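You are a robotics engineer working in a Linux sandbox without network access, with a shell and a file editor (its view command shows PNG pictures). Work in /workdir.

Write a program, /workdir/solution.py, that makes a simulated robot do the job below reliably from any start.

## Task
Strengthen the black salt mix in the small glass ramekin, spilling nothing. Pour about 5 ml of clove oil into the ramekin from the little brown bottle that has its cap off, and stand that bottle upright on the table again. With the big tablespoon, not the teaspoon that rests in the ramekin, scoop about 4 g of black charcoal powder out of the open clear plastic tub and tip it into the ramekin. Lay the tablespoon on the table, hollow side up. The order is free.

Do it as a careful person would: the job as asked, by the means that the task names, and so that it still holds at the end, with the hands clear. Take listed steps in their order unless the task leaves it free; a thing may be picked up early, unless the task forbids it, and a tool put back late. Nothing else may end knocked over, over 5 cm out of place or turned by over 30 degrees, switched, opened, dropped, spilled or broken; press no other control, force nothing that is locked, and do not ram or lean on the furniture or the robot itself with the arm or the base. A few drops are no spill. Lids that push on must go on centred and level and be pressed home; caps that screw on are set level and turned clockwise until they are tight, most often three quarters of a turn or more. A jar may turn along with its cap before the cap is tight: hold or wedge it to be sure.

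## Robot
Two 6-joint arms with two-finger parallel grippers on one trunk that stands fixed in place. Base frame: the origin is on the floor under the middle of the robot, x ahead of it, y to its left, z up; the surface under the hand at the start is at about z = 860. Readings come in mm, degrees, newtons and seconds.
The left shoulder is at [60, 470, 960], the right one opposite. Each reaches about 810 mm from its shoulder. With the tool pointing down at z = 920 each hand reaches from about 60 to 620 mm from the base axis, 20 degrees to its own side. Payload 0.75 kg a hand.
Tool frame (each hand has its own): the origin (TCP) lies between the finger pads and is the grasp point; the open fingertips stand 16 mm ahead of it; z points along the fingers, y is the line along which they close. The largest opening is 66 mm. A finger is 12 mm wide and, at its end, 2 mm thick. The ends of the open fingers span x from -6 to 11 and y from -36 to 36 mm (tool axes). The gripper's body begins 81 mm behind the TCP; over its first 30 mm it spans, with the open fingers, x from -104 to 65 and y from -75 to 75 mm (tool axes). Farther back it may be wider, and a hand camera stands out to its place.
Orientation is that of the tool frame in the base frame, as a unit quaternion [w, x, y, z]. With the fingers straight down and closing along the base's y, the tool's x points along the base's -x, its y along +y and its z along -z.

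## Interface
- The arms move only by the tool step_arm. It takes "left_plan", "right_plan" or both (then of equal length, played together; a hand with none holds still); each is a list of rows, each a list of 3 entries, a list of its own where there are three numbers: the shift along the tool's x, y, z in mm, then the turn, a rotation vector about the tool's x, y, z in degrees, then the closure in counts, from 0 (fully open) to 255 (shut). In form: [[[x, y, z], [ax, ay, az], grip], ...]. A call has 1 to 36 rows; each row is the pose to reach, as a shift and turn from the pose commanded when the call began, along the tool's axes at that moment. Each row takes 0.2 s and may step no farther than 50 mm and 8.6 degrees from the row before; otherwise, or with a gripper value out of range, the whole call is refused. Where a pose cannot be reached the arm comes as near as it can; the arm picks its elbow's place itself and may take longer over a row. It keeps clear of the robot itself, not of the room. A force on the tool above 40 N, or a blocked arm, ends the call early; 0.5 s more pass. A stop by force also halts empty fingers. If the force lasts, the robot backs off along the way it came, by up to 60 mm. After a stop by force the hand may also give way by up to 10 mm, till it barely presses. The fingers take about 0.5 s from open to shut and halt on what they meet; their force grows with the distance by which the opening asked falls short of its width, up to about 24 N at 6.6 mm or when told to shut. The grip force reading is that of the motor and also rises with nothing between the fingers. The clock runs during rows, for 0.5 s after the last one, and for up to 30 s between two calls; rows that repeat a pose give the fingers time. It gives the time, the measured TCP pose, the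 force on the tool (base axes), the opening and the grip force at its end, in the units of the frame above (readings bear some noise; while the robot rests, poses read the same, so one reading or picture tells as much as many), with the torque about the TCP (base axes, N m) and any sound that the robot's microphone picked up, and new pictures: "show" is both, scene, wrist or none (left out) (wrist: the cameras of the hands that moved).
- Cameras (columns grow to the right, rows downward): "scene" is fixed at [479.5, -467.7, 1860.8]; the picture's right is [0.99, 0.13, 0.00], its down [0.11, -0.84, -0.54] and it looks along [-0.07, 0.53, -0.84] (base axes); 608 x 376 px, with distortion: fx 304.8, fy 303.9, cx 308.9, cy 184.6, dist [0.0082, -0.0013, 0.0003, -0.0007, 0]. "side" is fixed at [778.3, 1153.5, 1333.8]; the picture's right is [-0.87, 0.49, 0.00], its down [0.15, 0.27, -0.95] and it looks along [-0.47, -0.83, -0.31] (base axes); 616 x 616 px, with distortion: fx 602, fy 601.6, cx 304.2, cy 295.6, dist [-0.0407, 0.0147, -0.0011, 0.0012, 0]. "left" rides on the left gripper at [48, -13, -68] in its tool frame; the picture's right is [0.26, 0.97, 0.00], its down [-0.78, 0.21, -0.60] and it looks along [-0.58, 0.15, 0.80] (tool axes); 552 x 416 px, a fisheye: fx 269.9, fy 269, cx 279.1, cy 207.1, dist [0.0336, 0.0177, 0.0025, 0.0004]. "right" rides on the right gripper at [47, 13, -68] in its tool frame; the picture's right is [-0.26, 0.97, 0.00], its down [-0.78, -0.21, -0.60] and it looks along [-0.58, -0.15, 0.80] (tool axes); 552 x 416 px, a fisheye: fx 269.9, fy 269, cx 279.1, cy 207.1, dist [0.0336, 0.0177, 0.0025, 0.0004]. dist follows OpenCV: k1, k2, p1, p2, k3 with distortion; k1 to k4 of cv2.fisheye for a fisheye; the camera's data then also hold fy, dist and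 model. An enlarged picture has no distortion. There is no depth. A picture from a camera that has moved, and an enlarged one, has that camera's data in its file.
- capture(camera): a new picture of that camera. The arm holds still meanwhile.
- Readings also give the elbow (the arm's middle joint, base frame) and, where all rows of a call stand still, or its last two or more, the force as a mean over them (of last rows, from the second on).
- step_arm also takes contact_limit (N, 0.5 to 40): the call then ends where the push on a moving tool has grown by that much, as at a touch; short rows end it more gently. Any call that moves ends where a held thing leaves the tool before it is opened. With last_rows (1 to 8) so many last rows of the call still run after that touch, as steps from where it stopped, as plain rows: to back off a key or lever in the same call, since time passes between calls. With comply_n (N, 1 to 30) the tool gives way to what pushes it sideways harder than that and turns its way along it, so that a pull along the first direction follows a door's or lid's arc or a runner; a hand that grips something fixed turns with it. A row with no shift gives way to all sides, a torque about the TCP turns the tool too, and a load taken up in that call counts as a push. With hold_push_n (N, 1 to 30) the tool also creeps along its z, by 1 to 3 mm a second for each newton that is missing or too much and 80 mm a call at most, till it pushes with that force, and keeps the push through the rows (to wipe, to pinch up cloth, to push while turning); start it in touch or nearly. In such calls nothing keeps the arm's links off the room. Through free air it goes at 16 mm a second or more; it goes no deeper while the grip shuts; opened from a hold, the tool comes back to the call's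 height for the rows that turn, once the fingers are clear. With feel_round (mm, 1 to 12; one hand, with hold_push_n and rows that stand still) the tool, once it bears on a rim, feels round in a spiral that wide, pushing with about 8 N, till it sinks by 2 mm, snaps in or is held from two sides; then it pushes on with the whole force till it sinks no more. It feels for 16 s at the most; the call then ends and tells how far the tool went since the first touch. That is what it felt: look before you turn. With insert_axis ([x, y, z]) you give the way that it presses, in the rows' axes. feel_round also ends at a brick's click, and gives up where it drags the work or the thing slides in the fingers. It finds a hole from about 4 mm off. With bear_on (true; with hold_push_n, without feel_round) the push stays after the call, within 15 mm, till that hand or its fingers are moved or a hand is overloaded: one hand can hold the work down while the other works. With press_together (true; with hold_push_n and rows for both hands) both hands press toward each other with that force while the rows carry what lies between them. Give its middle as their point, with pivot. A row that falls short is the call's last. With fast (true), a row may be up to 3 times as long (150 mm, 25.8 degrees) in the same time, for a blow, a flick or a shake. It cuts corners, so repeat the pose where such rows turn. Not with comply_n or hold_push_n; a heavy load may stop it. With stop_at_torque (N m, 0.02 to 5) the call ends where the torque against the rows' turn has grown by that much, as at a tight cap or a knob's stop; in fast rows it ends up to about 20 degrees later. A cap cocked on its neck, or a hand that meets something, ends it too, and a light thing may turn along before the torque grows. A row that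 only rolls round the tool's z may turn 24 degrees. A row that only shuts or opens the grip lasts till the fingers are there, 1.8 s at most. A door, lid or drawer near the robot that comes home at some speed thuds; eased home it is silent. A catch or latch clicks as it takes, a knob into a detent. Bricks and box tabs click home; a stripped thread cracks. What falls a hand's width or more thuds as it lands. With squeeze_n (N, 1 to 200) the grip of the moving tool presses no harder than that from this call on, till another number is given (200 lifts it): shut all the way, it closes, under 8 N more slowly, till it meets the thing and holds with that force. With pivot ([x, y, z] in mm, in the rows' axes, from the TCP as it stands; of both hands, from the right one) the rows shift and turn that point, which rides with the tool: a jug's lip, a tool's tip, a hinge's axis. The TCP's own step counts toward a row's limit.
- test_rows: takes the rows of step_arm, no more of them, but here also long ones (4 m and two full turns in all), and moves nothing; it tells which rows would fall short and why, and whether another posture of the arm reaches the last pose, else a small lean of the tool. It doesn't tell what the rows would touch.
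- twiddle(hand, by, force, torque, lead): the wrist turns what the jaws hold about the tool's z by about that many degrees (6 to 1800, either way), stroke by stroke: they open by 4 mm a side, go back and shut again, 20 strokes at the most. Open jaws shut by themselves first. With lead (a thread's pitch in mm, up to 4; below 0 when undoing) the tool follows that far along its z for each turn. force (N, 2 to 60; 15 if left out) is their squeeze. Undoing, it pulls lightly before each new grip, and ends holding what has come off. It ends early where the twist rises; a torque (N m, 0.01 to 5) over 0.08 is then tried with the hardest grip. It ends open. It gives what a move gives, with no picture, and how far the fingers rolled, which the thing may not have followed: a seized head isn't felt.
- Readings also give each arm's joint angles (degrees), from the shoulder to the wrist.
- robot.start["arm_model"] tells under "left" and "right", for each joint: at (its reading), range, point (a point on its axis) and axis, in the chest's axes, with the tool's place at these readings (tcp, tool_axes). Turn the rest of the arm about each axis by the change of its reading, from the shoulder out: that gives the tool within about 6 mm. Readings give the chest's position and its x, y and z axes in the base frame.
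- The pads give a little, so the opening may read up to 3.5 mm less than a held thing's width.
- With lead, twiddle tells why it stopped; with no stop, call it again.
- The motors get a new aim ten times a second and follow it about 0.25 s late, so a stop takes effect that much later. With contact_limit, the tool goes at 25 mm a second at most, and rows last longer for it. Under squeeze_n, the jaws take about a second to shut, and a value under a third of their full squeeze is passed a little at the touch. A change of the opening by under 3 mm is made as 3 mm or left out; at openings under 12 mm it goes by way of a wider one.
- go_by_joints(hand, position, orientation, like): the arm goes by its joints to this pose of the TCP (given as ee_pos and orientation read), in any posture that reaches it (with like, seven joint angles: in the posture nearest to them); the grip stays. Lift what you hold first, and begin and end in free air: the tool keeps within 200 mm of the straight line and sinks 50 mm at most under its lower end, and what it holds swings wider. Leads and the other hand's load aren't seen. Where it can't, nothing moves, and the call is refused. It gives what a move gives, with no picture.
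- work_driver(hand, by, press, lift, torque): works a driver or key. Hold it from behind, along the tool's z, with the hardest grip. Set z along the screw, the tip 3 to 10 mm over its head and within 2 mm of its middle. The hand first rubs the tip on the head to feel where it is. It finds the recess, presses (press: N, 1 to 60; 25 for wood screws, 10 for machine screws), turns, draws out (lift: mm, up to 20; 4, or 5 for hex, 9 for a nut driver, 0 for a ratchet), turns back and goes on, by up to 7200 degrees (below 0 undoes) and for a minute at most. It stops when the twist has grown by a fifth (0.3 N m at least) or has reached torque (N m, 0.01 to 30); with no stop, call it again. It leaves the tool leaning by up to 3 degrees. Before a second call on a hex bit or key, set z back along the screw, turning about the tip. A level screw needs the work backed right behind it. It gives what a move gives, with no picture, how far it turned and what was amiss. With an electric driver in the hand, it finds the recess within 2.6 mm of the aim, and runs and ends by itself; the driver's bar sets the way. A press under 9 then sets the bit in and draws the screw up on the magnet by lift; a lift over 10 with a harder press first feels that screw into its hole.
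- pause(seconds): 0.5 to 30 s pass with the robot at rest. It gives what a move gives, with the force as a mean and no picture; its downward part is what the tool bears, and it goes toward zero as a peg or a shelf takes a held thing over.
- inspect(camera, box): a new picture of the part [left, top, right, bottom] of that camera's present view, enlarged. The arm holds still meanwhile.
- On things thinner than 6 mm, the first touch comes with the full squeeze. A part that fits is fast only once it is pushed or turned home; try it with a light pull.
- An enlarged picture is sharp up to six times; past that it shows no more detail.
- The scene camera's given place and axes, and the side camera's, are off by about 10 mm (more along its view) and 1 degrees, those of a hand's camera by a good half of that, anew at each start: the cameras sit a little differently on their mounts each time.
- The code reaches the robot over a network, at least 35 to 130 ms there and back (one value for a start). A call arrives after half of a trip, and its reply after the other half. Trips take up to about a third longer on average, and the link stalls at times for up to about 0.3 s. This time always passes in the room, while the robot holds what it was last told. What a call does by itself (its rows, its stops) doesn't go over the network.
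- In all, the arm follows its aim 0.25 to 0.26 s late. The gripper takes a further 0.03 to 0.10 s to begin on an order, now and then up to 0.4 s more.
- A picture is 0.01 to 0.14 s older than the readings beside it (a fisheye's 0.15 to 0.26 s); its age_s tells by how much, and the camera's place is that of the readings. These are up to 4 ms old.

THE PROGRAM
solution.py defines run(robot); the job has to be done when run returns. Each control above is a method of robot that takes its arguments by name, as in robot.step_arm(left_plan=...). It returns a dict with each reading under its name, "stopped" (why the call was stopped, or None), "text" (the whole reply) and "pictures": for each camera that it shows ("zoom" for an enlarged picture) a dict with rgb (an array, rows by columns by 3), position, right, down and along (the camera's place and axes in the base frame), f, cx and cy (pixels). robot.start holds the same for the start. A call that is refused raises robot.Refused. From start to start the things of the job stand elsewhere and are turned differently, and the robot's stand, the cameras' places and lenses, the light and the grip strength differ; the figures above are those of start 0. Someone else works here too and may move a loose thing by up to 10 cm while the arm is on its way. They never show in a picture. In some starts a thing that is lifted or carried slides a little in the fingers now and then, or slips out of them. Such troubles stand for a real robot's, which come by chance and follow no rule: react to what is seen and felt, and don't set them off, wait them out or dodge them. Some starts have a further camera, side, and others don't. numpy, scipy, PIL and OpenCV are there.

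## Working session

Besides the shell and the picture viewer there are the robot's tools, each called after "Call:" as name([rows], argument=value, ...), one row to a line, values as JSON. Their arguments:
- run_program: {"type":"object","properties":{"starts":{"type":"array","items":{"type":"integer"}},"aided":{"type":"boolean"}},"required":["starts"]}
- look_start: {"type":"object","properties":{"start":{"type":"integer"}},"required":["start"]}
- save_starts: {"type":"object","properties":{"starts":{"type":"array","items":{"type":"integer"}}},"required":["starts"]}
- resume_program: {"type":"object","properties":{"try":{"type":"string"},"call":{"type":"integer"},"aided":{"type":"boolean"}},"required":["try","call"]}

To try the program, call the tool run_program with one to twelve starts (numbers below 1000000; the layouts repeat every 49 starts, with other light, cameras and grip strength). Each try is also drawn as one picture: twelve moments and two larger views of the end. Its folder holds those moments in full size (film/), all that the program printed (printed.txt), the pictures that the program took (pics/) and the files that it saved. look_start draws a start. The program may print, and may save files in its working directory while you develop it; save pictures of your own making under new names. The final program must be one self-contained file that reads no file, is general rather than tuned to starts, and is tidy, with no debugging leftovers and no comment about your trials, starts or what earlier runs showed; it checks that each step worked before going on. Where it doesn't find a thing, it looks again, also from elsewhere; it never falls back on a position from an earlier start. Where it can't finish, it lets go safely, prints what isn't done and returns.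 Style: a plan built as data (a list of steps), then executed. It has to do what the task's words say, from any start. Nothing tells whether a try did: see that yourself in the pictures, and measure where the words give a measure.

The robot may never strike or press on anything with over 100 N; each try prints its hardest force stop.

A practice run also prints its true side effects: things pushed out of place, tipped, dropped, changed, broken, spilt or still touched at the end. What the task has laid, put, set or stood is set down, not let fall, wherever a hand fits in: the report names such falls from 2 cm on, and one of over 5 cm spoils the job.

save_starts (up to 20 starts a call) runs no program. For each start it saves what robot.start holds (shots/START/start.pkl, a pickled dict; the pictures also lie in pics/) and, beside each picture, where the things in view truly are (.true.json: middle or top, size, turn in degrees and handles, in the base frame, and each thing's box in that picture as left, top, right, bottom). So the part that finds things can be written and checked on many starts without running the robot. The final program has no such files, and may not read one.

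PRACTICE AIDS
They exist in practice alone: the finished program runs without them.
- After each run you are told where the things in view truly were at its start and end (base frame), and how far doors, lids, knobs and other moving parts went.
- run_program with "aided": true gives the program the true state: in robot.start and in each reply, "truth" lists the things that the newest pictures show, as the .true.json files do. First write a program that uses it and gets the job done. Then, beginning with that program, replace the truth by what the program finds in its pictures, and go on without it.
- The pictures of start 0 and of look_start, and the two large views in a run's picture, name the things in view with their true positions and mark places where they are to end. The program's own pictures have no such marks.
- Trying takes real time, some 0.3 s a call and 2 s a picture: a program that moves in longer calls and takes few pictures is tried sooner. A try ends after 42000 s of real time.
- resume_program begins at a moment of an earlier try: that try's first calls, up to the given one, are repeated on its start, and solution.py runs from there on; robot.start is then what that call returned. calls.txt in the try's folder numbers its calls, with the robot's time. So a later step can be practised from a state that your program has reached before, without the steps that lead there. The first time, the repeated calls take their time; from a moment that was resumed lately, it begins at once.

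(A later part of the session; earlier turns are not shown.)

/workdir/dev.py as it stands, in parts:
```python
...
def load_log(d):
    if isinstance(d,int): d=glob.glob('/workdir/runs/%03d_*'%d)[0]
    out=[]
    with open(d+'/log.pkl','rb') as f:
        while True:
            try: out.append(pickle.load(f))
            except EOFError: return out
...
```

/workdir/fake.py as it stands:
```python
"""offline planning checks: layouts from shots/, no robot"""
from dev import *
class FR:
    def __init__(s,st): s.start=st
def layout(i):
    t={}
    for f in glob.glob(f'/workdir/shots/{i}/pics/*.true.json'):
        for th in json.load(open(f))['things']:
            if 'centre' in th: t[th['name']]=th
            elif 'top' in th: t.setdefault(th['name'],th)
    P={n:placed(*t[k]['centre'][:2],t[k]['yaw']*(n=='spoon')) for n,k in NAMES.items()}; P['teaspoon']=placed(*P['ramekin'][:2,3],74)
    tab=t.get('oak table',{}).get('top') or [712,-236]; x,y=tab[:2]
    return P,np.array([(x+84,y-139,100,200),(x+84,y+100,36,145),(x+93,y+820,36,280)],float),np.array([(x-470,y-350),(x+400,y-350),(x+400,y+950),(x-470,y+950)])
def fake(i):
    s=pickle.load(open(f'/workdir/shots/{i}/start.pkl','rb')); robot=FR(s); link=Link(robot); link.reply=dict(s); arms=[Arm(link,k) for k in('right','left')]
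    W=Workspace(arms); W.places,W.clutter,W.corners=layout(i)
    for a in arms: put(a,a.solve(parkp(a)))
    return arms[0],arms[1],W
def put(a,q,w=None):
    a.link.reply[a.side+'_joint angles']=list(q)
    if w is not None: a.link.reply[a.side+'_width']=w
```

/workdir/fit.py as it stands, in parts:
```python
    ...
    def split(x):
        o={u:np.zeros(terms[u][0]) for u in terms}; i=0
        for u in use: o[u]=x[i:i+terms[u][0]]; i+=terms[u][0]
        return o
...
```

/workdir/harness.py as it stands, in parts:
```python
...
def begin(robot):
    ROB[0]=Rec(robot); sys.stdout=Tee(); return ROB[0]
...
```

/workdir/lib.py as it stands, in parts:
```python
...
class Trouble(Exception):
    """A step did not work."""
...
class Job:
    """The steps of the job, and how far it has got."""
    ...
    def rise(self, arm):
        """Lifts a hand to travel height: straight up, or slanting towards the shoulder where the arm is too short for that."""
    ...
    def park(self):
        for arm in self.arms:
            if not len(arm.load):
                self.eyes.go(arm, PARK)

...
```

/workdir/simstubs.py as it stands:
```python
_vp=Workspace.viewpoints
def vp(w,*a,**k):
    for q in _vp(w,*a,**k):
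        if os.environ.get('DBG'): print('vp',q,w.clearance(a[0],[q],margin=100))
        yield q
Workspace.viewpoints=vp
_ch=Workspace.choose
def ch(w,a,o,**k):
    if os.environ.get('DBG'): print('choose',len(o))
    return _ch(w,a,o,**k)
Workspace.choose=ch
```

```bash
cd /workdir; export OMP_NUM_THREADS=1; (python sim.py 7 12 17 15 23 101 103 105 107 109 111 113 > s1.txt 2>&1 &  python sim.py 115 117 119 121 123 125 127 129 131 133 135 112 > s2.txt 2>&1; wait); cat s1.txt s2.txt | cut -c1-330; cp lib.py solution.py
```

```text
7 L27,40 L20,1,-28,9 L(562,279,27) R102,102,0 R(480,-360,-100),42 R54,42,15 R6,26 R6,27 R20,25,-125,8 R(480,-360,-80),54 | 267s cpu 10
12 L84,40 L260,1,28,9 L(487,357,84) R54,13,15 R60,26 R60,21 R80,25,125,8 R(520,-280,100),54 | 240s cpu 6
17 L12,40 L20,1,-28,9 L(539,363,12) R54,13,15 R30,26 R30,21 R30,25,-125,8 R(396,-128,-19),54 | 234s cpu 5
15 L102,40 L20,1,0,9 L(400,454,102) R42,13,15 R66,26 R66,21 R90,25,125,8 R(320,-120,80),54 | 226s cpu 5
23 L108,40 L30,1,0,9 NOVIEW L(419,442,108) R54,25,15 R72,26 R72,27 R30,25,-125,8 [r jump 25] R(480,-120,100),54 | 227s cpu 5
101 L96,40 L10,1,0,9 L(322,361,96) R54,54,15 R-12,17 R-12,27 R10,25,-125,8 R(336,-345,-90),54 | 236s cpu 6
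103 L48,40 L10,1,-28,9 L(407,193,48) R54,54,15 R114,17 R114,27 R130,25,125,8 R(298,-343,130),54 | 236s cpu 6
105 L240,40 L220,-1,0,9 L(429,409,-120) R54,25,15 R84,26 R84,27 R100,25,125,8 R(476,-170,105),54 | 225s cpu 5
107 L57,40 L20,1,0,9 L(611,365,57) R102,102,0 R(480,-320,140),42 R54,54,15 R90,26 R90,27 R100,25,125,8 R(520,-320,100),54 | 269s cpu 10
109 L84,40 L10,1,0,9 L(376,302,84) R114,114,0 R(560,-280,-60),42 R54,54,15 R-36,17 R-36,27 R0,25,-125,8 R(400,-80,0),54 | 257s cpu 10
111 L63,40 L30,1,-28,9 L(654,538,63) R54,19,15 R30,26 R30,27 R30,25,-125,8 R(496,-215,-33),54 | 234s cpu 5
113 L348,48 L30,1,-28,9 L(640,89,-12) R126,126,0 R(520,-240,120),42 R54,42,15 R84,26 R84,27 R80,25,125,8 R(560,-240,80),54 | 248s cpu 10
115 L120,40 L20,1,-28,9 L(412,511,120) R66,33,27 R66,26 R66,27 R30,25,-125,8 R(320,-80,80),54 | 241s cpu 6
117 L75,40 L20,1,0,9 L(563,415,75) L54,25,27 L-12,26 L-12,27 L10,25,125,8 L(360,-40,-40),54 | 245s cpu 6
119 L90,40 L20,1,-28,9 L(353,331,90) R114,114,0 R(400,-200,-80),42 R54,42,15 R-18,26 R-18,27 R10,25,-125,8 R(440,-200,-60),54 | 262s cpu 10
121 L78,40 L0,1,0,9 L(594,519,78) R54,42,15 R30,26 R30,27 R40,25,-125,8 R(393,-112,9),54 | 232s cpu 6
123 L108,40 L40,1,0,9 L(430,536,108) R66,66,0 R(360,-80,-40),42 L54,54,15 L-18,17 L-18,27 L10,25,125,8 L(400,-40,-20),42 | 265s cpu 10
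125 L72,40 L60,1,-28,9 L(578,411,72) R126,126,0 R(440,-80,-80),42 L54,25,15 L-54,26 L-54,27 L-80,25,-125,8 L(360,0,-100),54 | 261s cpu 9
127 L81,40 L50,1,0,9 L(545,396,81) R54,42,15 R72,26 R72,27 R80,25,125,8 R(532,-432,75),54 | 236s cpu 5
129 L66,40 L60,1,-28,9 L(391,210,66) R114,114,0 R(400,-240,140),42 R54,25,15 R72,26 R72,27 R80,25,125,8 R(400,-240,120),54 | 257s cpu 9
131 L279,40 L50,1,0,9 L(612,274,-81) R66,54,15 R66,26 R66,27 R80,25,125,8 R(480,-360,40),54 | 240s cpu 6
133 L252,40 L30,1,-28,9 L(501,171,-108) R54,54,15 R96,26 R96,27 R110,25,125,8 R(440,-360,120),54 | 244s cpu 6
135 L33,40 L40,1,0,9 L(487,450,33) <Could not take the tablespoon: the right arm has no free way there> <Not done: scooping the charcoal; tipping the charcoal in> | 138s cpu 15
112 L96,40 L40,1,-28,9 L(468,402,96) R90,90,0 R(560,-320,100),42 R54,13,15 R54,26 R54,21 R80,25,125,8 R(560,-320,80),54 | 262s cpu 9
```

Call:
run_program(starts=[1])

```text
start 1: the program ran to its end; ended at 437 s after 346 calls; force stops 0; side effects: none; picture: runs/025_start1/film.png
truly, at the start (base frame, mm): clove oil bottle middle [357.0, 316.0, 890.0], turned -107.0 degrees; glass ramekin middle [284.0, 50.0, 879.0], turned -90.0 degrees; oak table top [662.0, -236.0, 860.0], turned -89.0 degrees; tablespoon middle [390.0, -342.0, 869.0], turned -82.0 degrees; charcoal tub middle [251.0, -63.0, 902.0], turned 100.0 degrees; teaspoon middle [296.0, 86.0, 897.0], turned -106.0 degrees
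truly, at the end (base frame, mm): clove oil bottle middle [357.0, 317.0, 890.0], turned -94.0 degrees; glass ramekin middle [284.0, 50.0, 879.0], turned -90.0 degrees; oak table top [662.0, -236.0, 860.0], turned -89.0 degrees; tablespoon middle [392.0, -341.0, 869.0], turned -81.0 degrees; charcoal tub middle [246.0, -63.0, 902.0], turned 99.0 degrees
truly, parts that move: cauldron handle turns from 0 (shut) to 207 (open) degrees: -0 at the start, -0 to -0 on the way, -0 at the end; grinder head turns from 0 (shut) to 360 (open) degrees: 0 at the start, 0 to 0 on the way, 0 at the end
Done, with about 3.7 g of charcoal.
```

```bash
cd /workdir; cat > solution.py <<'E'
import sys, os; sys.path.insert(0,'/workdir')
import harness, lib
if os.getcwd().split('start')[-1] in ('9','18'):
    real=lib.Job.lift_from_tub
    def once(job,arm,slant):
        lib.Job.lift_from_tub=real; job.rise(arm); job.park(); del job.places['spoon']; raise lib.Trouble('test: spoon left in the tub')
    lib.Job.lift_from_tub=once
def run(robot): lib.run(harness.begin(robot))
E
```

```text
(no output)
```

Call:
run_program(starts=[9,18,13,25,34,3,17,15,7,23,28,32])

```text
start 9: the program ran to its end; ended at 396 s after 297 calls; force stops 0; side effects: none; picture: runs/026_start9/film.png
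truly, at the start (base frame, mm): clove oil bottle middle [439.0, 319.0, 890.0], turned 1.0 degrees; glass ramekin middle [358.0, 50.0, 879.0], turned -90.0 degrees; oak table top [712.0, -236.0, 860.0], turned -89.0 degrees; tablespoon middle [474.0, -206.0, 869.0], turned -85.0 degrees; charcoal tub middle [354.0, -141.0, 902.0], turned -40.0 degrees; teaspoon middle [370.0, 86.0, 897.0], turned -106.0 degrees
truly, at the end (base frame, mm): clove oil bottle middle [440.0, 318.0, 890.0], turned 3.0 degrees; glass ramekin middle [358.0, 50.0, 879.0], turned -90.0 degrees; oak table top [712.0, -236.0, 860.0], turned -89.0 degrees; tablespoon middle [519.0, -282.0, 869.0], turned -61.0 degrees; charcoal tub middle [352.0, -141.0, 902.0], turned -41.0 degrees
truly, parts that move: cauldron handle turns from 0 (shut) to 207 (open) degrees: -0 at the start, -0 to -0 on the way, -0 at the end; grinder head turns from 0 (shut) to 360 (open) degrees: 0 at the start, 0 to 0 on the way, 0 at the end
Could not get a better hold of the tablespoon: test: spoon left in the tub
Done, with about 3.8 g of charcoal.

start 18: the program ran to its end; ended at 1206 s after 1099 calls; force stops 0; side effects: none; picture: runs/026_start18/film.png
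truly, at the start (base frame, mm): clove oil bottle middle [489.0, 250.0, 890.0], turned 160.0 degrees; glass ramekin middle [403.0, 50.0, 879.0], turned -90.0 degrees; oak table top [712.0, -236.0, 860.0], turned -89.0 degrees; tablespoon middle [517.0, -256.0, 869.0], turned -63.0 degrees; charcoal tub middle [312.0, -67.0, 902.0], turned 3.0 degrees; teaspoon middle [415.0, 86.0, 897.0], turned -106.0 degrees
truly, at the end (base frame, mm): clove oil bottle middle [488.0, 248.0, 890.0], turned 161.0 degrees; glass ramekin middle [403.0, 50.0, 879.0], turned -90.0 degrees; oak table top [712.0, -236.0, 860.0], turned -89.0 degrees; tablespoon middle [561.0, -284.0, 869.0], turned -39.0 degrees; charcoal tub middle [284.0, -58.0, 902.0], turned 14.0 degrees
truly, parts that move: cauldron handle turns from 0 (shut) to 207 (open) degrees: -0 at the start, -0 to -0 on the way, -0 at the end; grinder head turns from 0 (shut) to 360 (open) degrees: 0 at the start, 0 to 0 on the way, 0 at the end
Could not take the tablespoon: the spoon is not where it should be
Could not get a better hold of the tablespoon: test: spoon left in the tub
Not done: scooping the charcoal; tipping the charcoal in

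start 13: the program ran to its end; ended at 416 s after 353 calls; force stops 0; side effects: none; picture: runs/026_start13/film.png
truly, at the start (base frame, mm): clove oil bottle middle [614.0, 172.0, 890.0], turned 132.0 degrees; glass ramekin middle [500.0, 129.0, 879.0], turned -90.0 degrees; oak table top [712.0, -286.0, 860.0], turned -89.0 degrees; tablespoon middle [526.0, -162.0, 869.0], turned 141.0 degrees; charcoal tub middle [523.0, 14.0, 902.0], turned 84.0 degrees; teaspoon middle [512.0, 165.0, 897.0], turned -106.0 degrees
truly, at the end (base frame, mm): clove oil bottle middle [615.0, 191.0, 890.0], turned 136.0 degrees; glass ramekin middle [500.0, 129.0, 879.0], turned -90.0 degrees; tablespoon middle [482.0, -160.0, 869.0], turned 99.0 degrees; charcoal tub middle [523.0, 12.0, 902.0], turned 83.0 degrees
truly, parts that move: cauldron handle turns from 0 (shut) to 207 (open) degrees: -0 at the start, -0 to -0 on the way, -0 at the end; grinder head turns from 0 (shut) to 360 (open) degrees: 0 at the start, 0 to 0 on the way, 0 at the end
Done, with about 4.7 g of charcoal.

start 25: the program ran to its end; ended at 482 s after 377 calls; force stops 0; side effects: none; picture: runs/026_start25/film.png
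truly, at the start (base frame, mm): clove oil bottle middle [593.0, 327.0, 890.0], turned 64.0 degrees; glass ramekin middle [500.0, 248.0, 879.0], turned -90.0 degrees; oak table top [712.0, -136.0, 860.0], turned -89.0 degrees; tablespoon middle [405.0, -106.0, 869.0], turned -141.0 degrees; charcoal tub middle [636.0, 155.0, 902.0], turned 78.0 degrees; teaspoon middle [512.0, 284.0, 897.0], turned -106.0 degrees
truly, at the end (base frame, mm): clove oil bottle middle [594.0, 329.0, 890.0], turned 74.0 degrees; glass ramekin middle [500.0, 248.0, 879.0], turned -90.0 degrees; oak table top [712.0, -136.0, 860.0], turned -89.0 degrees; tablespoon middle [364.0, -80.0, 869.0], turned -101.0 degrees; charcoal tub middle [634.0, 157.0, 902.0], turned 77.0 degrees; teaspoon middle [512.0, 284.0, 897.0], turned -106.0 degrees
truly, parts that move: cauldron handle turns from 0 (shut) to 207 (open) degrees: -0 at the start, -0 to -0 on the way, -0 at the end; grinder head turns from 0 (shut) to 360 (open) degrees: 0 at the start, 0 to 0 on the way, 0 at the end
Done, with about 4.8 g of charcoal.

start 34: the program ran to its end; ended at 449 s after 334 calls; force stops 6, the hardest at 40 N; side effects: none; picture: runs/026_start34/film.png
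truly, at the start (base frame, mm): clove oil bottle middle [613.0, 177.0, 890.0], turned 59.0 degrees; glass ramekin middle [527.0, 0.0, 879.0], turned -90.0 degrees; oak table top [712.0, -286.0, 860.0], turned -89.0 degrees; tablespoon middle [495.0, -364.0, 869.0], turned 31.0 degrees; charcoal tub middle [660.0, -189.0, 902.0], turned 121.0 degrees; teaspoon middle [539.0, 36.0, 897.0], turned -106.0 degrees
truly, at the end (base frame, mm): clove oil bottle middle [613.0, 178.0, 890.0], turned 57.0 degrees; glass ramekin middle [527.0, 0.0, 879.0], turned -90.0 degrees; oak table top [712.0, -286.0, 860.0], turned -89.0 degrees; tablespoon middle [497.0, -359.0, 869.0], turned 33.0 degrees; charcoal tub middle [657.0, -194.0, 902.0], turned 121.0 degrees
truly, parts that move: cauldron handle turns from 0 (shut) to 207 (open) degrees: -0 at the start, -0 to -0 on the way, -0 at the end; grinder head turns from 0 (shut) to 360 (open) degrees: 0 at the start, 0 to 0 on the way, 0 at the end
Done, with about 4.1 g of charcoal.

start 3: the program ran to its end; ended at 445 s after 374 calls; force stops 0; side effects: none; picture: runs/026_start3/film.png
truly, at the start (base frame, mm): clove oil bottle middle [430.0, 266.0, 890.0], turned 28.0 degrees; glass ramekin middle [339.0, 50.0, 879.0], turned -90.0 degrees; oak table top [662.0, -236.0, 860.0], turned -89.0 degrees; tablespoon middle [253.0, -359.0, 869.0], turned 105.0 degrees; charcoal tub middle [408.0, -199.0, 902.0], turned -146.0 degrees; teaspoon middle [351.0, 86.0, 897.0], turned -106.0 degrees; cauldron handle middle [705.0, -338.0, 993.0], turned to -0.0 degrees (shut 0.0, open 207.0); salt drum lid middle [746.0, -136.0, 996.0], turned -102.0 degrees
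truly, at the end (base frame, mm): clove oil bottle middle [432.0, 266.0, 890.0], turned 40.0 degrees; glass ramekin middle [339.0, 50.0, 879.0], turned -90.0 degrees; oak table top [662.0, -236.0, 860.0], turned -89.0 degrees; tablespoon middle [285.0, -369.0, 869.0], turned 100.0 degrees; charcoal tub middle [408.0, -201.0, 902.0], turned -146.0 degrees
truly, parts that move: cauldron handle turns from 0 (shut) to 207 (open) degrees: -0 at the start, -0 to -0 on the way, -0 at the end; grinder head turns from 0 (shut) to 360 (open) degrees: 0 at the start, 0 to 0 on the way, 0 at the end
Could not take the open bottle: the bottle has slid down in the fingers
Could not tip the charcoal into the ramekin: the right arm stopped: row 2 (row 2: the arm can't take that pose from this posture; short by 19.0 mm and 7.0 degrees)
Done, with about 3.3 g of charcoal.

start 17: the program ran to its end; ended at 335 s after 264 calls; force stops 0; side effects: none; picture: runs/026_start17/film.png
truly, at the start (base frame, mm): clove oil bottle middle [539.0, 363.0, 890.0], turned 62.0 degrees; glass ramekin middle [500.0, 174.0, 879.0], turned -90.0 degrees; oak table top [712.0, -236.0, 860.0], turned -89.0 degrees; tablespoon middle [396.0, -128.0, 869.0], turned -19.0 degrees; charcoal tub middle [608.0, 42.0, 902.0], turned -43.0 degrees; teaspoon middle [512.0, 210.0, 897.0], turned -106.0 degrees
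truly, at the end (base frame, mm): clove oil bottle middle [540.0, 363.0, 890.0], turned 62.0 degrees; glass ramekin middle [500.0, 174.0, 879.0], turned -90.0 degrees; oak table top [712.0, -236.0, 860.0], turned -89.0 degrees; tablespoon middle [394.0, -124.0, 869.0], turned -19.0 degrees; charcoal tub middle [609.0, 43.0, 902.0], turned -43.0 degrees
truly, parts that move: cauldron handle turns from 0 (shut) to 207 (open) degrees: -0 at the start, -0 to -0 on the way, -0 at the end; grinder head turns from 0 (shut) to 360 (open) degrees: 0 at the start, 0 to 0 on the way, 0 at the end
Done, with about 3.7 g of charcoal.

start 15: the program ran to its end; ended at 365 s after 290 calls; force stops 0; side effects: none; picture: runs/026_start15/film.png
truly, at the start (base frame, mm): clove oil bottle middle [400.0, 454.0, 890.0], turned 125.0 degrees; glass ramekin middle [450.0, 192.0, 879.0], turned -90.0 degrees; oak table top [662.0, -236.0, 860.0], turned -89.0 degrees; tablespoon middle [320.0, -125.0, 869.0], turned 73.0 degrees; charcoal tub middle [579.0, 46.0, 902.0], turned -46.0 degrees; teaspoon middle [462.0, 228.0, 897.0], turned -106.0 degrees
truly, at the end (base frame, mm): clove oil bottle middle [400.0, 455.0, 890.0], turned 126.0 degrees; glass ramekin middle [450.0, 192.0, 879.0], turned -90.0 degrees; oak table top [662.0, -236.0, 860.0], turned -89.0 degrees; tablespoon middle [314.0, -120.0, 869.0], turned 81.0 degrees; charcoal tub middle [578.0, 45.0, 902.0], turned -46.0 degrees; teaspoon middle [463.0, 228.0, 897.0], turned -106.0 degrees
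truly, parts that move: cauldron handle turns from 0 (shut) to 207 (open) degrees: -0 at the start, -0 to -0 on the way, -0 at the end; grinder head turns from 0 (shut) to 360 (open) degrees: 0 at the start, 0 to 0 on the way, 0 at the end
Done, with about 4.2 g of charcoal.

start 7: the program ran to its end; ended at 451 s after 362 calls; force stops 0; side effects: tablespoon was dropped, not set down; picture: runs/026_start7/film.png
truly, at the start (base frame, mm): clove oil bottle middle [562.0, 279.0, 890.0], turned 18.0 degrees; glass ramekin middle [497.0, 50.0, 879.0], turned -90.0 degrees; oak table top [762.0, -236.0, 860.0], turned -89.0 degrees; tablespoon middle [498.0, -379.0, 869.0], turned -152.0 degrees; charcoal tub middle [597.0, -149.0, 902.0], turned -27.0 degrees; teaspoon middle [509.0, 86.0, 897.0], turned -106.0 degrees
truly, at the end (base frame, mm): clove oil bottle middle [563.0, 280.0, 890.0], turned 17.0 degrees; glass ramekin middle [497.0, 50.0, 879.0], turned -90.0 degrees; oak table top [762.0, -236.0, 860.0], turned -89.0 degrees; tablespoon middle [399.0, -361.0, 869.0], turned -81.0 degrees; charcoal tub middle [595.0, -150.0, 902.0], turned -28.0 degrees
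truly, parts that move: cauldron handle turns from 0 (shut) to 207 (open) degrees: -0 at the start, -0 to -0 on the way, -0 at the end; grinder head turns from 0 (shut) to 360 (open) degrees: 0 at the start, 0 to 0 on the way, 0 at the end
Could not take the tablespoon: the spoon is not where it should be
Could not take the tablespoon: the spoon is not between the fingers
Done, with about 4.1 g of charcoal.

start 23: the program ran to its end; ended at 397 s after 308 calls; force stops 0; side effects: none; picture: runs/026_start23/film.png
truly, at the start (base frame, mm): clove oil bottle middle [419.0, 442.0, 890.0], turned 115.0 degrees; glass ramekin middle [500.0, 216.0, 879.0], turned -90.0 degrees; oak table top [712.0, -186.0, 860.0], turned -89.0 degrees; tablespoon middle [487.0, -129.0, 869.0], turned 108.0 degrees; charcoal tub middle [477.0, 96.0, 902.0], turned 145.0 degrees; teaspoon middle [512.0, 252.0, 897.0], turned -106.0 degrees
truly, at the end (base frame, mm): clove oil bottle middle [419.0, 432.0, 890.0], turned 117.0 degrees; glass ramekin middle [500.0, 216.0, 879.0], turned -90.0 degrees; tablespoon middle [481.0, -126.0, 869.0], turned 79.0 degrees; charcoal tub middle [474.0, 92.0, 902.0], turned 150.0 degrees; teaspoon middle [513.0, 252.0, 897.0], turned -105.0 degrees
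truly, parts that move: cauldron handle turns from 0 (shut) to 207 (open) degrees: -0 at the start, -0 to -0 on the way, -0 at the end
Could not stand the bottle on the table: the bottle is not where it should be
Done, with about 4.1 g of charcoal.

start 28: the program ran to its end; ended at 663 s after 585 calls; force stops 0; side effects: tablespoon was dropped, not set down; picture: runs/026_start28/film.png
truly, at the start (base frame, mm): clove oil bottle middle [589.0, 349.0, 890.0], turned 106.0 degrees; glass ramekin middle [550.0, 217.0, 879.0], turned -90.0 degrees; oak table top [762.0, -186.0, 860.0], turned -89.0 degrees; tablespoon middle [465.0, -198.0, 869.0], turned 175.0 degrees; charcoal tub middle [496.0, 13.0, 902.0], turned 164.0 degrees; teaspoon middle [562.0, 253.0, 897.0], turned -106.0 degrees
truly, at the end (base frame, mm): clove oil bottle middle [591.0, 370.0, 890.0], turned 105.0 degrees; glass ramekin middle [550.0, 217.0, 879.0], turned -90.0 degrees; oak table top [762.0, -186.0, 860.0], turned -89.0 degrees; tablespoon middle [446.0, -201.0, 869.0], turned 121.0 degrees; charcoal tub middle [496.0, 8.0, 902.0], turned 161.0 degrees; teaspoon middle [563.0, 253.0, 897.0], turned -105.0 degrees
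truly, parts that move: cauldron handle turns from 0 (shut) to 207 (open) degrees: -0 at the start, -0 to -0 on the way, -0 at the end; grinder head turns from 0 (shut) to 360 (open) degrees: 0 at the start, 0 to 0 on the way, 0 at the end
Could not take the tablespoon: the spoon is not where it should be
Could not take the tablespoon: the spoon is not between the fingers
Could not take the tablespoon: the spoon is not between the fingers
Could not take the tablespoon: the spoon is not between the fingers
Done, with about 3.6 g of charcoal.

start 32: the program ran to its end; ended at 401 s after 315 calls; force stops 0; side effects: none; picture: runs/026_start32/film.png
truly, at the start (base frame, mm): clove oil bottle middle [538.0, 133.0, 890.0], turned -173.0 degrees; glass ramekin middle [412.0, 0.0, 879.0], turned -90.0 degrees; oak table top [712.0, -286.0, 860.0], turned -89.0 degrees; tablespoon middle [375.0, -410.0, 869.0], turned 137.0 degrees; charcoal tub middle [505.0, -142.0, 902.0], turned -90.0 degrees; teaspoon middle [424.0, 36.0, 897.0], turned -106.0 degrees
truly, at the end (base frame, mm): clove oil bottle middle [540.0, 131.0, 890.0], turned -171.0 degrees; glass ramekin middle [412.0, 0.0, 879.0], turned -90.0 degrees; tablespoon middle [360.0, -361.0, 869.0], turned 121.0 degrees; charcoal tub middle [504.0, -147.0, 902.0], turned -87.0 degrees
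truly, parts that move: cauldron handle turns from 0 (shut) to 207 (open) degrees: -0 at the start, -0 to -0 on the way, -0 at the end; grinder head turns from 0 (shut) to 360 (open) degrees: 0 at the start, 0 to 0 on the way, 0 at the end
Done, with about 4.0 g of charcoal.
```

```bash
cd /workdir; export OMP_NUM_THREADS=1; for s in 7 28; do echo == $s; awk '/STEP take the tablespoon/{p=1} /STEP get a better/{exit} p' runs/026_start$s/out.txt | grep -v '^= missing\|   fit\|cand\|^>\|STEP get clear\|STEP find\|open .* 3[012]' | cut -c1-110; done
```

```text
== 7
STEP take the tablespoon call 145 t 190.8
= manoeuvre (114, 114, 0) call 148
   ease right [ 1.  -2.  -2.7] F [-5.1 -2.1 -2. ]
Could not take the tablespoon: the spoon is not where it should be
   open left 46.2 {'squeeze_n': 200} 46.2 0.0 [ 269.5  468.5 1141.9]
STEP take the tablespoon call 176 t 218.7
= manoeuvre (114, 114, 0) call 177
   ease right [-0.  -2.7 -1.3] F [-0.6  0.7 -3.8]
   ease right [ 1.4 -1.   0.8] F [-6.2 -0.4 -4.6]
   open right 0 {'squeeze_n': 200} 8.3 27.1 [ 429.7 -344.1  874.9]
   open right 0 {} 8.3 26.6 [ 429.9 -344.1  875.1]
   grip slant 114.2 u -30 in tool [ 6.4 -0.  10.4] w 8.3
STEP lay the tablespoon more handily call 194 t 242.1
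= manoeuvre (array([[  -0.17,    0.98,    0.  ,  400.  ],       [  -0.98,   -0.17,    0.  , -360.  ],       [ 
   ease right [-0.3 -0.4  0.6] F [-2.8  0.9 -5.2]
   open right 0 {'squeeze_n': 3.0} 9.1 4.6 [ 403.7 -341.1  876.1]
   open right 28 {'squeeze_n': 200} 28.2 0.1 [ 403.6 -340.   875.8]
STEP take the tablespoon call 209 t 262.1
= manoeuvre (54, 33, 15) call 212
   ease right [-2.5  0.6 -1.7] F [-2.2 -2.5 -2.9]
   ease right [-0.6 -1.6  2.1] F [-3.8 -2.7 -2.3]
   open right 0 {'squeeze_n': 200} 8.3 27.0 [ 405.2 -331.7  877.3]
   open right 0 {} 8.3 27.4 [ 405.2 -331.7  877.3]
   grip slant 53.8 u -30 in tool [9.4 0.2 4.4] w 8.3
   open right 0 {'squeeze_n': 1.5} 9.1 3.4 [ 405.1 -331.6  877.2]
   open right 0 {'squeeze_n': 200} 1.8 27.0 [ 405.6 -330.6  905.5]
   grip slant 33.0 u -29 in tool [8.7 0.2 5.1] w 1.8
Could not take the tablespoon: the spoon is not between the fingers
   open left 46.2 {'squeeze_n': 200} 46.2 0.0 [ 269.3  468.4 1142.3]
STEP take the tablespoon call 245 t 301.2
= manoeuvre (54, 33, 15) call 246
   ease right [ 0.5 -0.5 -0.2] F [-3.9 -3.8 -3. ]
   ease right [ 0.5 -0.7  1.8] F [ 1.8  2.6 -2.6]
   open right 0 {'squeeze_n': 200} 8.6 26.9 [ 425.6 -302.3  876.9]
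   open right 0 {} 8.6 27.2 [ 425.7 -302.3  877. ]
   grip slant 54.0 u -30 in tool [9.2 0.1 4.2] w 8.6
   open right 0 {'squeeze_n': 1.5} 9.4 3.6 [ 425.8 -302.4  877.2]
   open right 0 {'squeeze_n': 200} 8.5 27.0 [ 425.6 -303.2  902.2]
   grip slant 33.0 u -29 in tool [8.5 0.1 4.9] w 8.5
== 28
STEP take the tablespoon call 145 t 192.0
= manoeuvre (78, 78, 0) call 148
   ease right [ 0.6 -2.7 -1.9] F [ 2.5  2.7 -1.6]
   ease right [-1.3 -0.4  0.9] F [-7.5 -3.3 -2.4]
   open right 0 {'squeeze_n': 200} 8.3 22.1 [ 477.6 -202.1  876. ]
   open right 0 {} 8.3 22.5 [ 477.6 -202.1  876. ]
   grip slant 78.1 u -28 in tool [9.8 0.  5.5] w 8.3
STEP lay the tablespoon more handily call 164 t 219.7
= manoeuvre (array([[  -0.77,   -0.64,    0.  ,  440.  ],       [   0.64,   -0.77,    0.  , -200.  ],       [ 
   ease right [-0.1  0.1  0.2] F [-10.9  -5.5  -2.7]
   open right 0 {'squeeze_n': 3.0} 9.0 3.7 [ 455.4 -212.8  876.2]
   open right 28 {'squeeze_n': 200} 28.1 0.1 [ 456.  -213.7  877.1]
STEP take the tablespoon call 179 t 238.8
= manoeuvre (54, 33, 15) call 182
   ease right [ 1.2 -1.9  0.3] F [-10.3  -2.2  -4.9]
Could not take the tablespoon: the spoon is not where it should be
   open left 46.5 {'squeeze_n': 200} 46.5 0.0 [ 270.6  466.3 1143.7]
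STEP take the tablespoon call 240 t 285.0
= manoeuvre (54, 33, 15) call 245
   ease right [ 0.1 -1.7  0.2] F [2.9 2.5 0.6]
   ease right [ 1.4 -2.2  1.8] F [ 8.3  4.6 -0.8]
   open right 0 {'squeeze_n': 200} 8.3 21.9 [ 476.2 -163.1  877.5]
   open right 0 {} 8.5 22.3 [ 476.4 -163.   877.8]
   grip slant 54.0 u -34 in tool [9.3 0.1 5.9] w 8.5
   open right 0 {'squeeze_n': 1.5} 9.2 2.8 [ 476.6 -163.3  877.6]
   open right 0 {'squeeze_n': 200} 1.8 21.6 [ 479.  -166.4  901.3]
   grip slant 33.0 u -34 in tool [9.3 0.1 5.9] w 1.8
Could not take the tablespoon: the spoon is not between the fingers
   open left 46.5 {'squeeze_n': 200} 46.5 0.0 [ 268.   468.5 1141.4]
STEP take the tablespoon call 298 t 336.6
= manoeuvre (54, 33, 40) call 303
   ease right [ 0.5 -0.9  0.2] F [-0.6  0.8 -1.6]
   ease right [ 0.5 -0.4  1.9] F [8.3 4.3 0.2]
   open right 0 {'squeeze_n': 200} 8.1 21.9 [ 478.8 -213.9  877. ]
   open right 0 {} 8.1 22.1 [ 478.8 -213.9  876.9]
   grip slant 53.5 u -33 in tool [9.1 0.  4.8] w 8.1
   open right 0 {'squeeze_n': 1.5} 9.2 2.8 [ 478.8 -213.9  876.9]
   open right 0 {'squeeze_n': 200} 1.8 22.1 [ 459.8 -201.6  946.8]
   grip slant 33.0 u -33 in tool [9.1 0.  4.8] w 1.8
Could not take the tablespoon: the spoon is not between the fingers
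   open left 46.5 {'squeeze_n': 200} 46.5 0.0 [ 268.1  467.5 1141. ]
STEP take the tablespoon call 337 t 383.9
= manoeuvre (66, 33, 40) call 338
   ease right [-0.3 -0.2 -1.2] F [-18.6  -5.4  -5.3]
   ease right [ 1.  -1.6  1.1] F [-4.9 -1.4 -2.1]
   open right 0 {'squeeze_n': 200} 1.6 21.7 [ 504.9 -255.2  877.8]
   open right 0 {} 1.6 22.1 [ 505.  -255.2  878. ]
   grip slant 65.8 u -32 in tool [9.9 0.1 6.7] w 1.6
Could not take the tablespoon: the spoon is not between the fingers
   open left 46.5 {'squeeze_n': 200} 46.5 0.0 [ 268.   467.4 1141. ]
STEP take the tablespoon call 367 t 416.3
= manoeuvre (54, 33, 15) call 368
   ease right [-0.3 -2.7 -2.5] F [-0.6  0.1 -1.5]
   ease right [-0.9 -1.5  1.8] F [-7.2 -0.5 -2.4]
   open right 0 {'squeeze_n': 200} 8.7 22.0 [ 504.4 -261.8  876.6]
   open right 0 {} 8.7 22.2 [ 504.4 -261.8  876.6]
   grip slant 53.6 u -33 in tool [9.2 0.1 4.2] w 8.7
   open right 0 {'squeeze_n': 1.5} 9.7 3.1 [ 504.1 -262.2  876.9]
   open right 0 {'squeeze_n': 200} 8.7 21.9 [ 508.6 -264.1  906.2]
   grip slant 33.0 u -32 in tool [8.5 0.1 5. ] w 8.7
   grip slant 31.8 u -33 in tool [8.2 0.4 4.7] w 8.7
```

```bash
cd /workdir; export OMP_NUM_THREADS=1; python - <<'E'
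from dev import *
for d in sorted(glob.glob('runs/02[346]_*')):
    L=load_log(d); out=[]
    for side in('left','right'):
        seq=None
        for i,(n,k,r) in enumerate(L):
            if side+'_plan' in k:
                g=k[side+'_plan'][-1][2]; w=r[side+'_width']
                if g==255:
                    if seq is None: seq=[]; out.append((i,r[side+'_ee_pos'][2],seq))
                    if len(seq)<7: seq.append(('L' if k.get('squeeze_n',200)<5 else 'F' if 'squeeze_n' in k else '')+'%.1f'%w)
                else: seq=None
    print(d[5:],' | '.join(' '.join(s) for i,z,s in out if z<900 and float(s[0].strip('LF'))<15))
E
ls runs/026_start28/f0[4-9]*spoon* | head -0; grep -B3 -m1 'not between' runs/026_start28/out.txt | cut -c1-100; grep -A3 -m1 'not between' runs/026_start28/out.txt | cut -c1-100
```

```text
023_start11 F10.5 10.5 L11.2 11.2 11.2 F10.5 10.5 | F10.5 10.5 10.5 10.5 10.5 10.5 10.5
023_start12 F10.4 10.4 L11.2 11.2 11.2 F10.4 10.4
023_start13 F10.4 10.4 10.4 10.4 10.4 10.4 10.4 | F9.4 9.4 L10.6 10.6 10.6 F0.0 | F9.1 9.1 L10.2 0.0 | F9.0 9.0 L9.9 0.0 | F10.2 10.2 L11.4 0.0 | F10.1 10.1 L11.2 0.0 | F9.3 9.3 L10.2 0.0 | F10.2 10.2 L11.0 11.0 11.0 F10.2 10.2
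023_start15 F10.2 10.2 L10.9 0.0 | F9.9 9.9 L10.9 0.0 | F10.6 10.6 L11.2 0.0 | F10.6 10.6 L11.2 11.2 11.2 F10.2 10.2
023_start16 F10.1 10.1 L11.1 0.0 | F10.2 10.2 L11.3 0.0 | F10.4 10.4 L11.2 11.2 11.2 F10.4 10.4
023_start22 F10.1 10.1 L10.9 11.3 10.9 F10.1 10.1
023_start25 F10.6 10.6 0.0
023_start3 F10.3 10.3 L11.1 11.1 11.1 F10.3 0.0
023_start30 F10.6 10.6 L11.3 11.5 11.3 F10.6 10.6
023_start34 
023_start4 F9.9 9.9 9.9 9.9 9.9 9.9 9.9 | F10.3 10.3 L11.0 11.0 11.0 F10.3 10.3
023_start6 F9.8 9.8 9.8 9.8 9.8 9.8 9.8 | F10.2 10.2 L11.0 11.0 11.0 F10.2 10.2
024_start13 F8.6 8.6 8.6 8.6 8.6 8.6 8.6 | F8.8 8.8 L9.8 9.8 9.8 F8.6 8.6 | F7.7 7.7 L8.6 8.6 8.6 F7.7 7.7 | F8.5 8.5 L9.4 9.4 9.4 F8.5 8.5
024_start15 F7.7 7.7 L8.6 8.6 8.6 F7.7 7.7
024_start16 F7.7 7.7 7.7 7.7 7.7 7.7 7.7 | F7.6 7.6 L8.4 8.5 8.5 F7.6 7.6
026_start13 F8.8 8.8 8.8 8.8 8.8 8.8 8.8 | F9.0 9.0 L9.8 9.8 9.8 F8.6 8.6
026_start15 F8.6 8.6 L9.3 9.6 9.6 F8.6 8.6
026_start17 F8.8 8.8 L9.7 9.9 9.9 F8.8 8.8
026_start18 F8.6 8.6 8.6 8.6 8.6 8.6 8.6
026_start23 F9.2 9.2 L10.0 10.0 10.0 F9.2 9.2
026_start25 F8.6 8.6 L9.6 9.6 9.6 F8.6 8.6 | F8.6 8.6 8.6 8.6 8.6 8.6 8.6
026_start28 F8.3 8.3 8.3 8.3 8.3 8.3 8.3 | F8.3 8.5 L9.2 9.0 9.0 F1.8 1.8 | F8.1 8.1 L9.2 8.1 1.8 F1.8 1.8 | F1.6 1.6 | F8.7 8.7 L9.7 9.7 9.7 F8.7 8.7
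026_start3 F8.0 8.0 8.0 8.0 8.0 8.0 8.0
026_start32 F8.4 8.4 8.4 8.4 8.4 8.4 8.4
026_start34 F8.4 8.4 L9.2 9.2 9.2 F8.4 8.4
026_start7 F8.3 8.3 8.3 8.3 8.3 8.3 8.3 | F8.3 8.3 L9.1 8.8 8.8 F1.8 1.8 | F8.6 8.6 L9.4 9.4 9.4 F8.5 8.5
026_start9 F8.7 8.7 L9.6 9.6 9.6 F8.7 8.7
   open right 0 {'squeeze_n': 1.5} 9.2 2.8 [ 476.6 -163.3  877.6]
   open right 0 {'squeeze_n': 200} 1.8 21.6 [ 479.  -166.4  901.3]
   grip slant 33.0 u -34 in tool [9.3 0.1 5.9] w 1.8
Could not take the tablespoon: the spoon is not between the fingers
Could not take the tablespoon: the spoon is not between the fingers
STEP get clear call 265 t 318.2
   open right 30 {'squeeze_n': 200} 29.9 0.0 [ 480.5 -168.  1002.7]
   open left 46.5 {'squeeze_n': 200} 46.5 0.0 [ 268.   468.5 1141.4]
```

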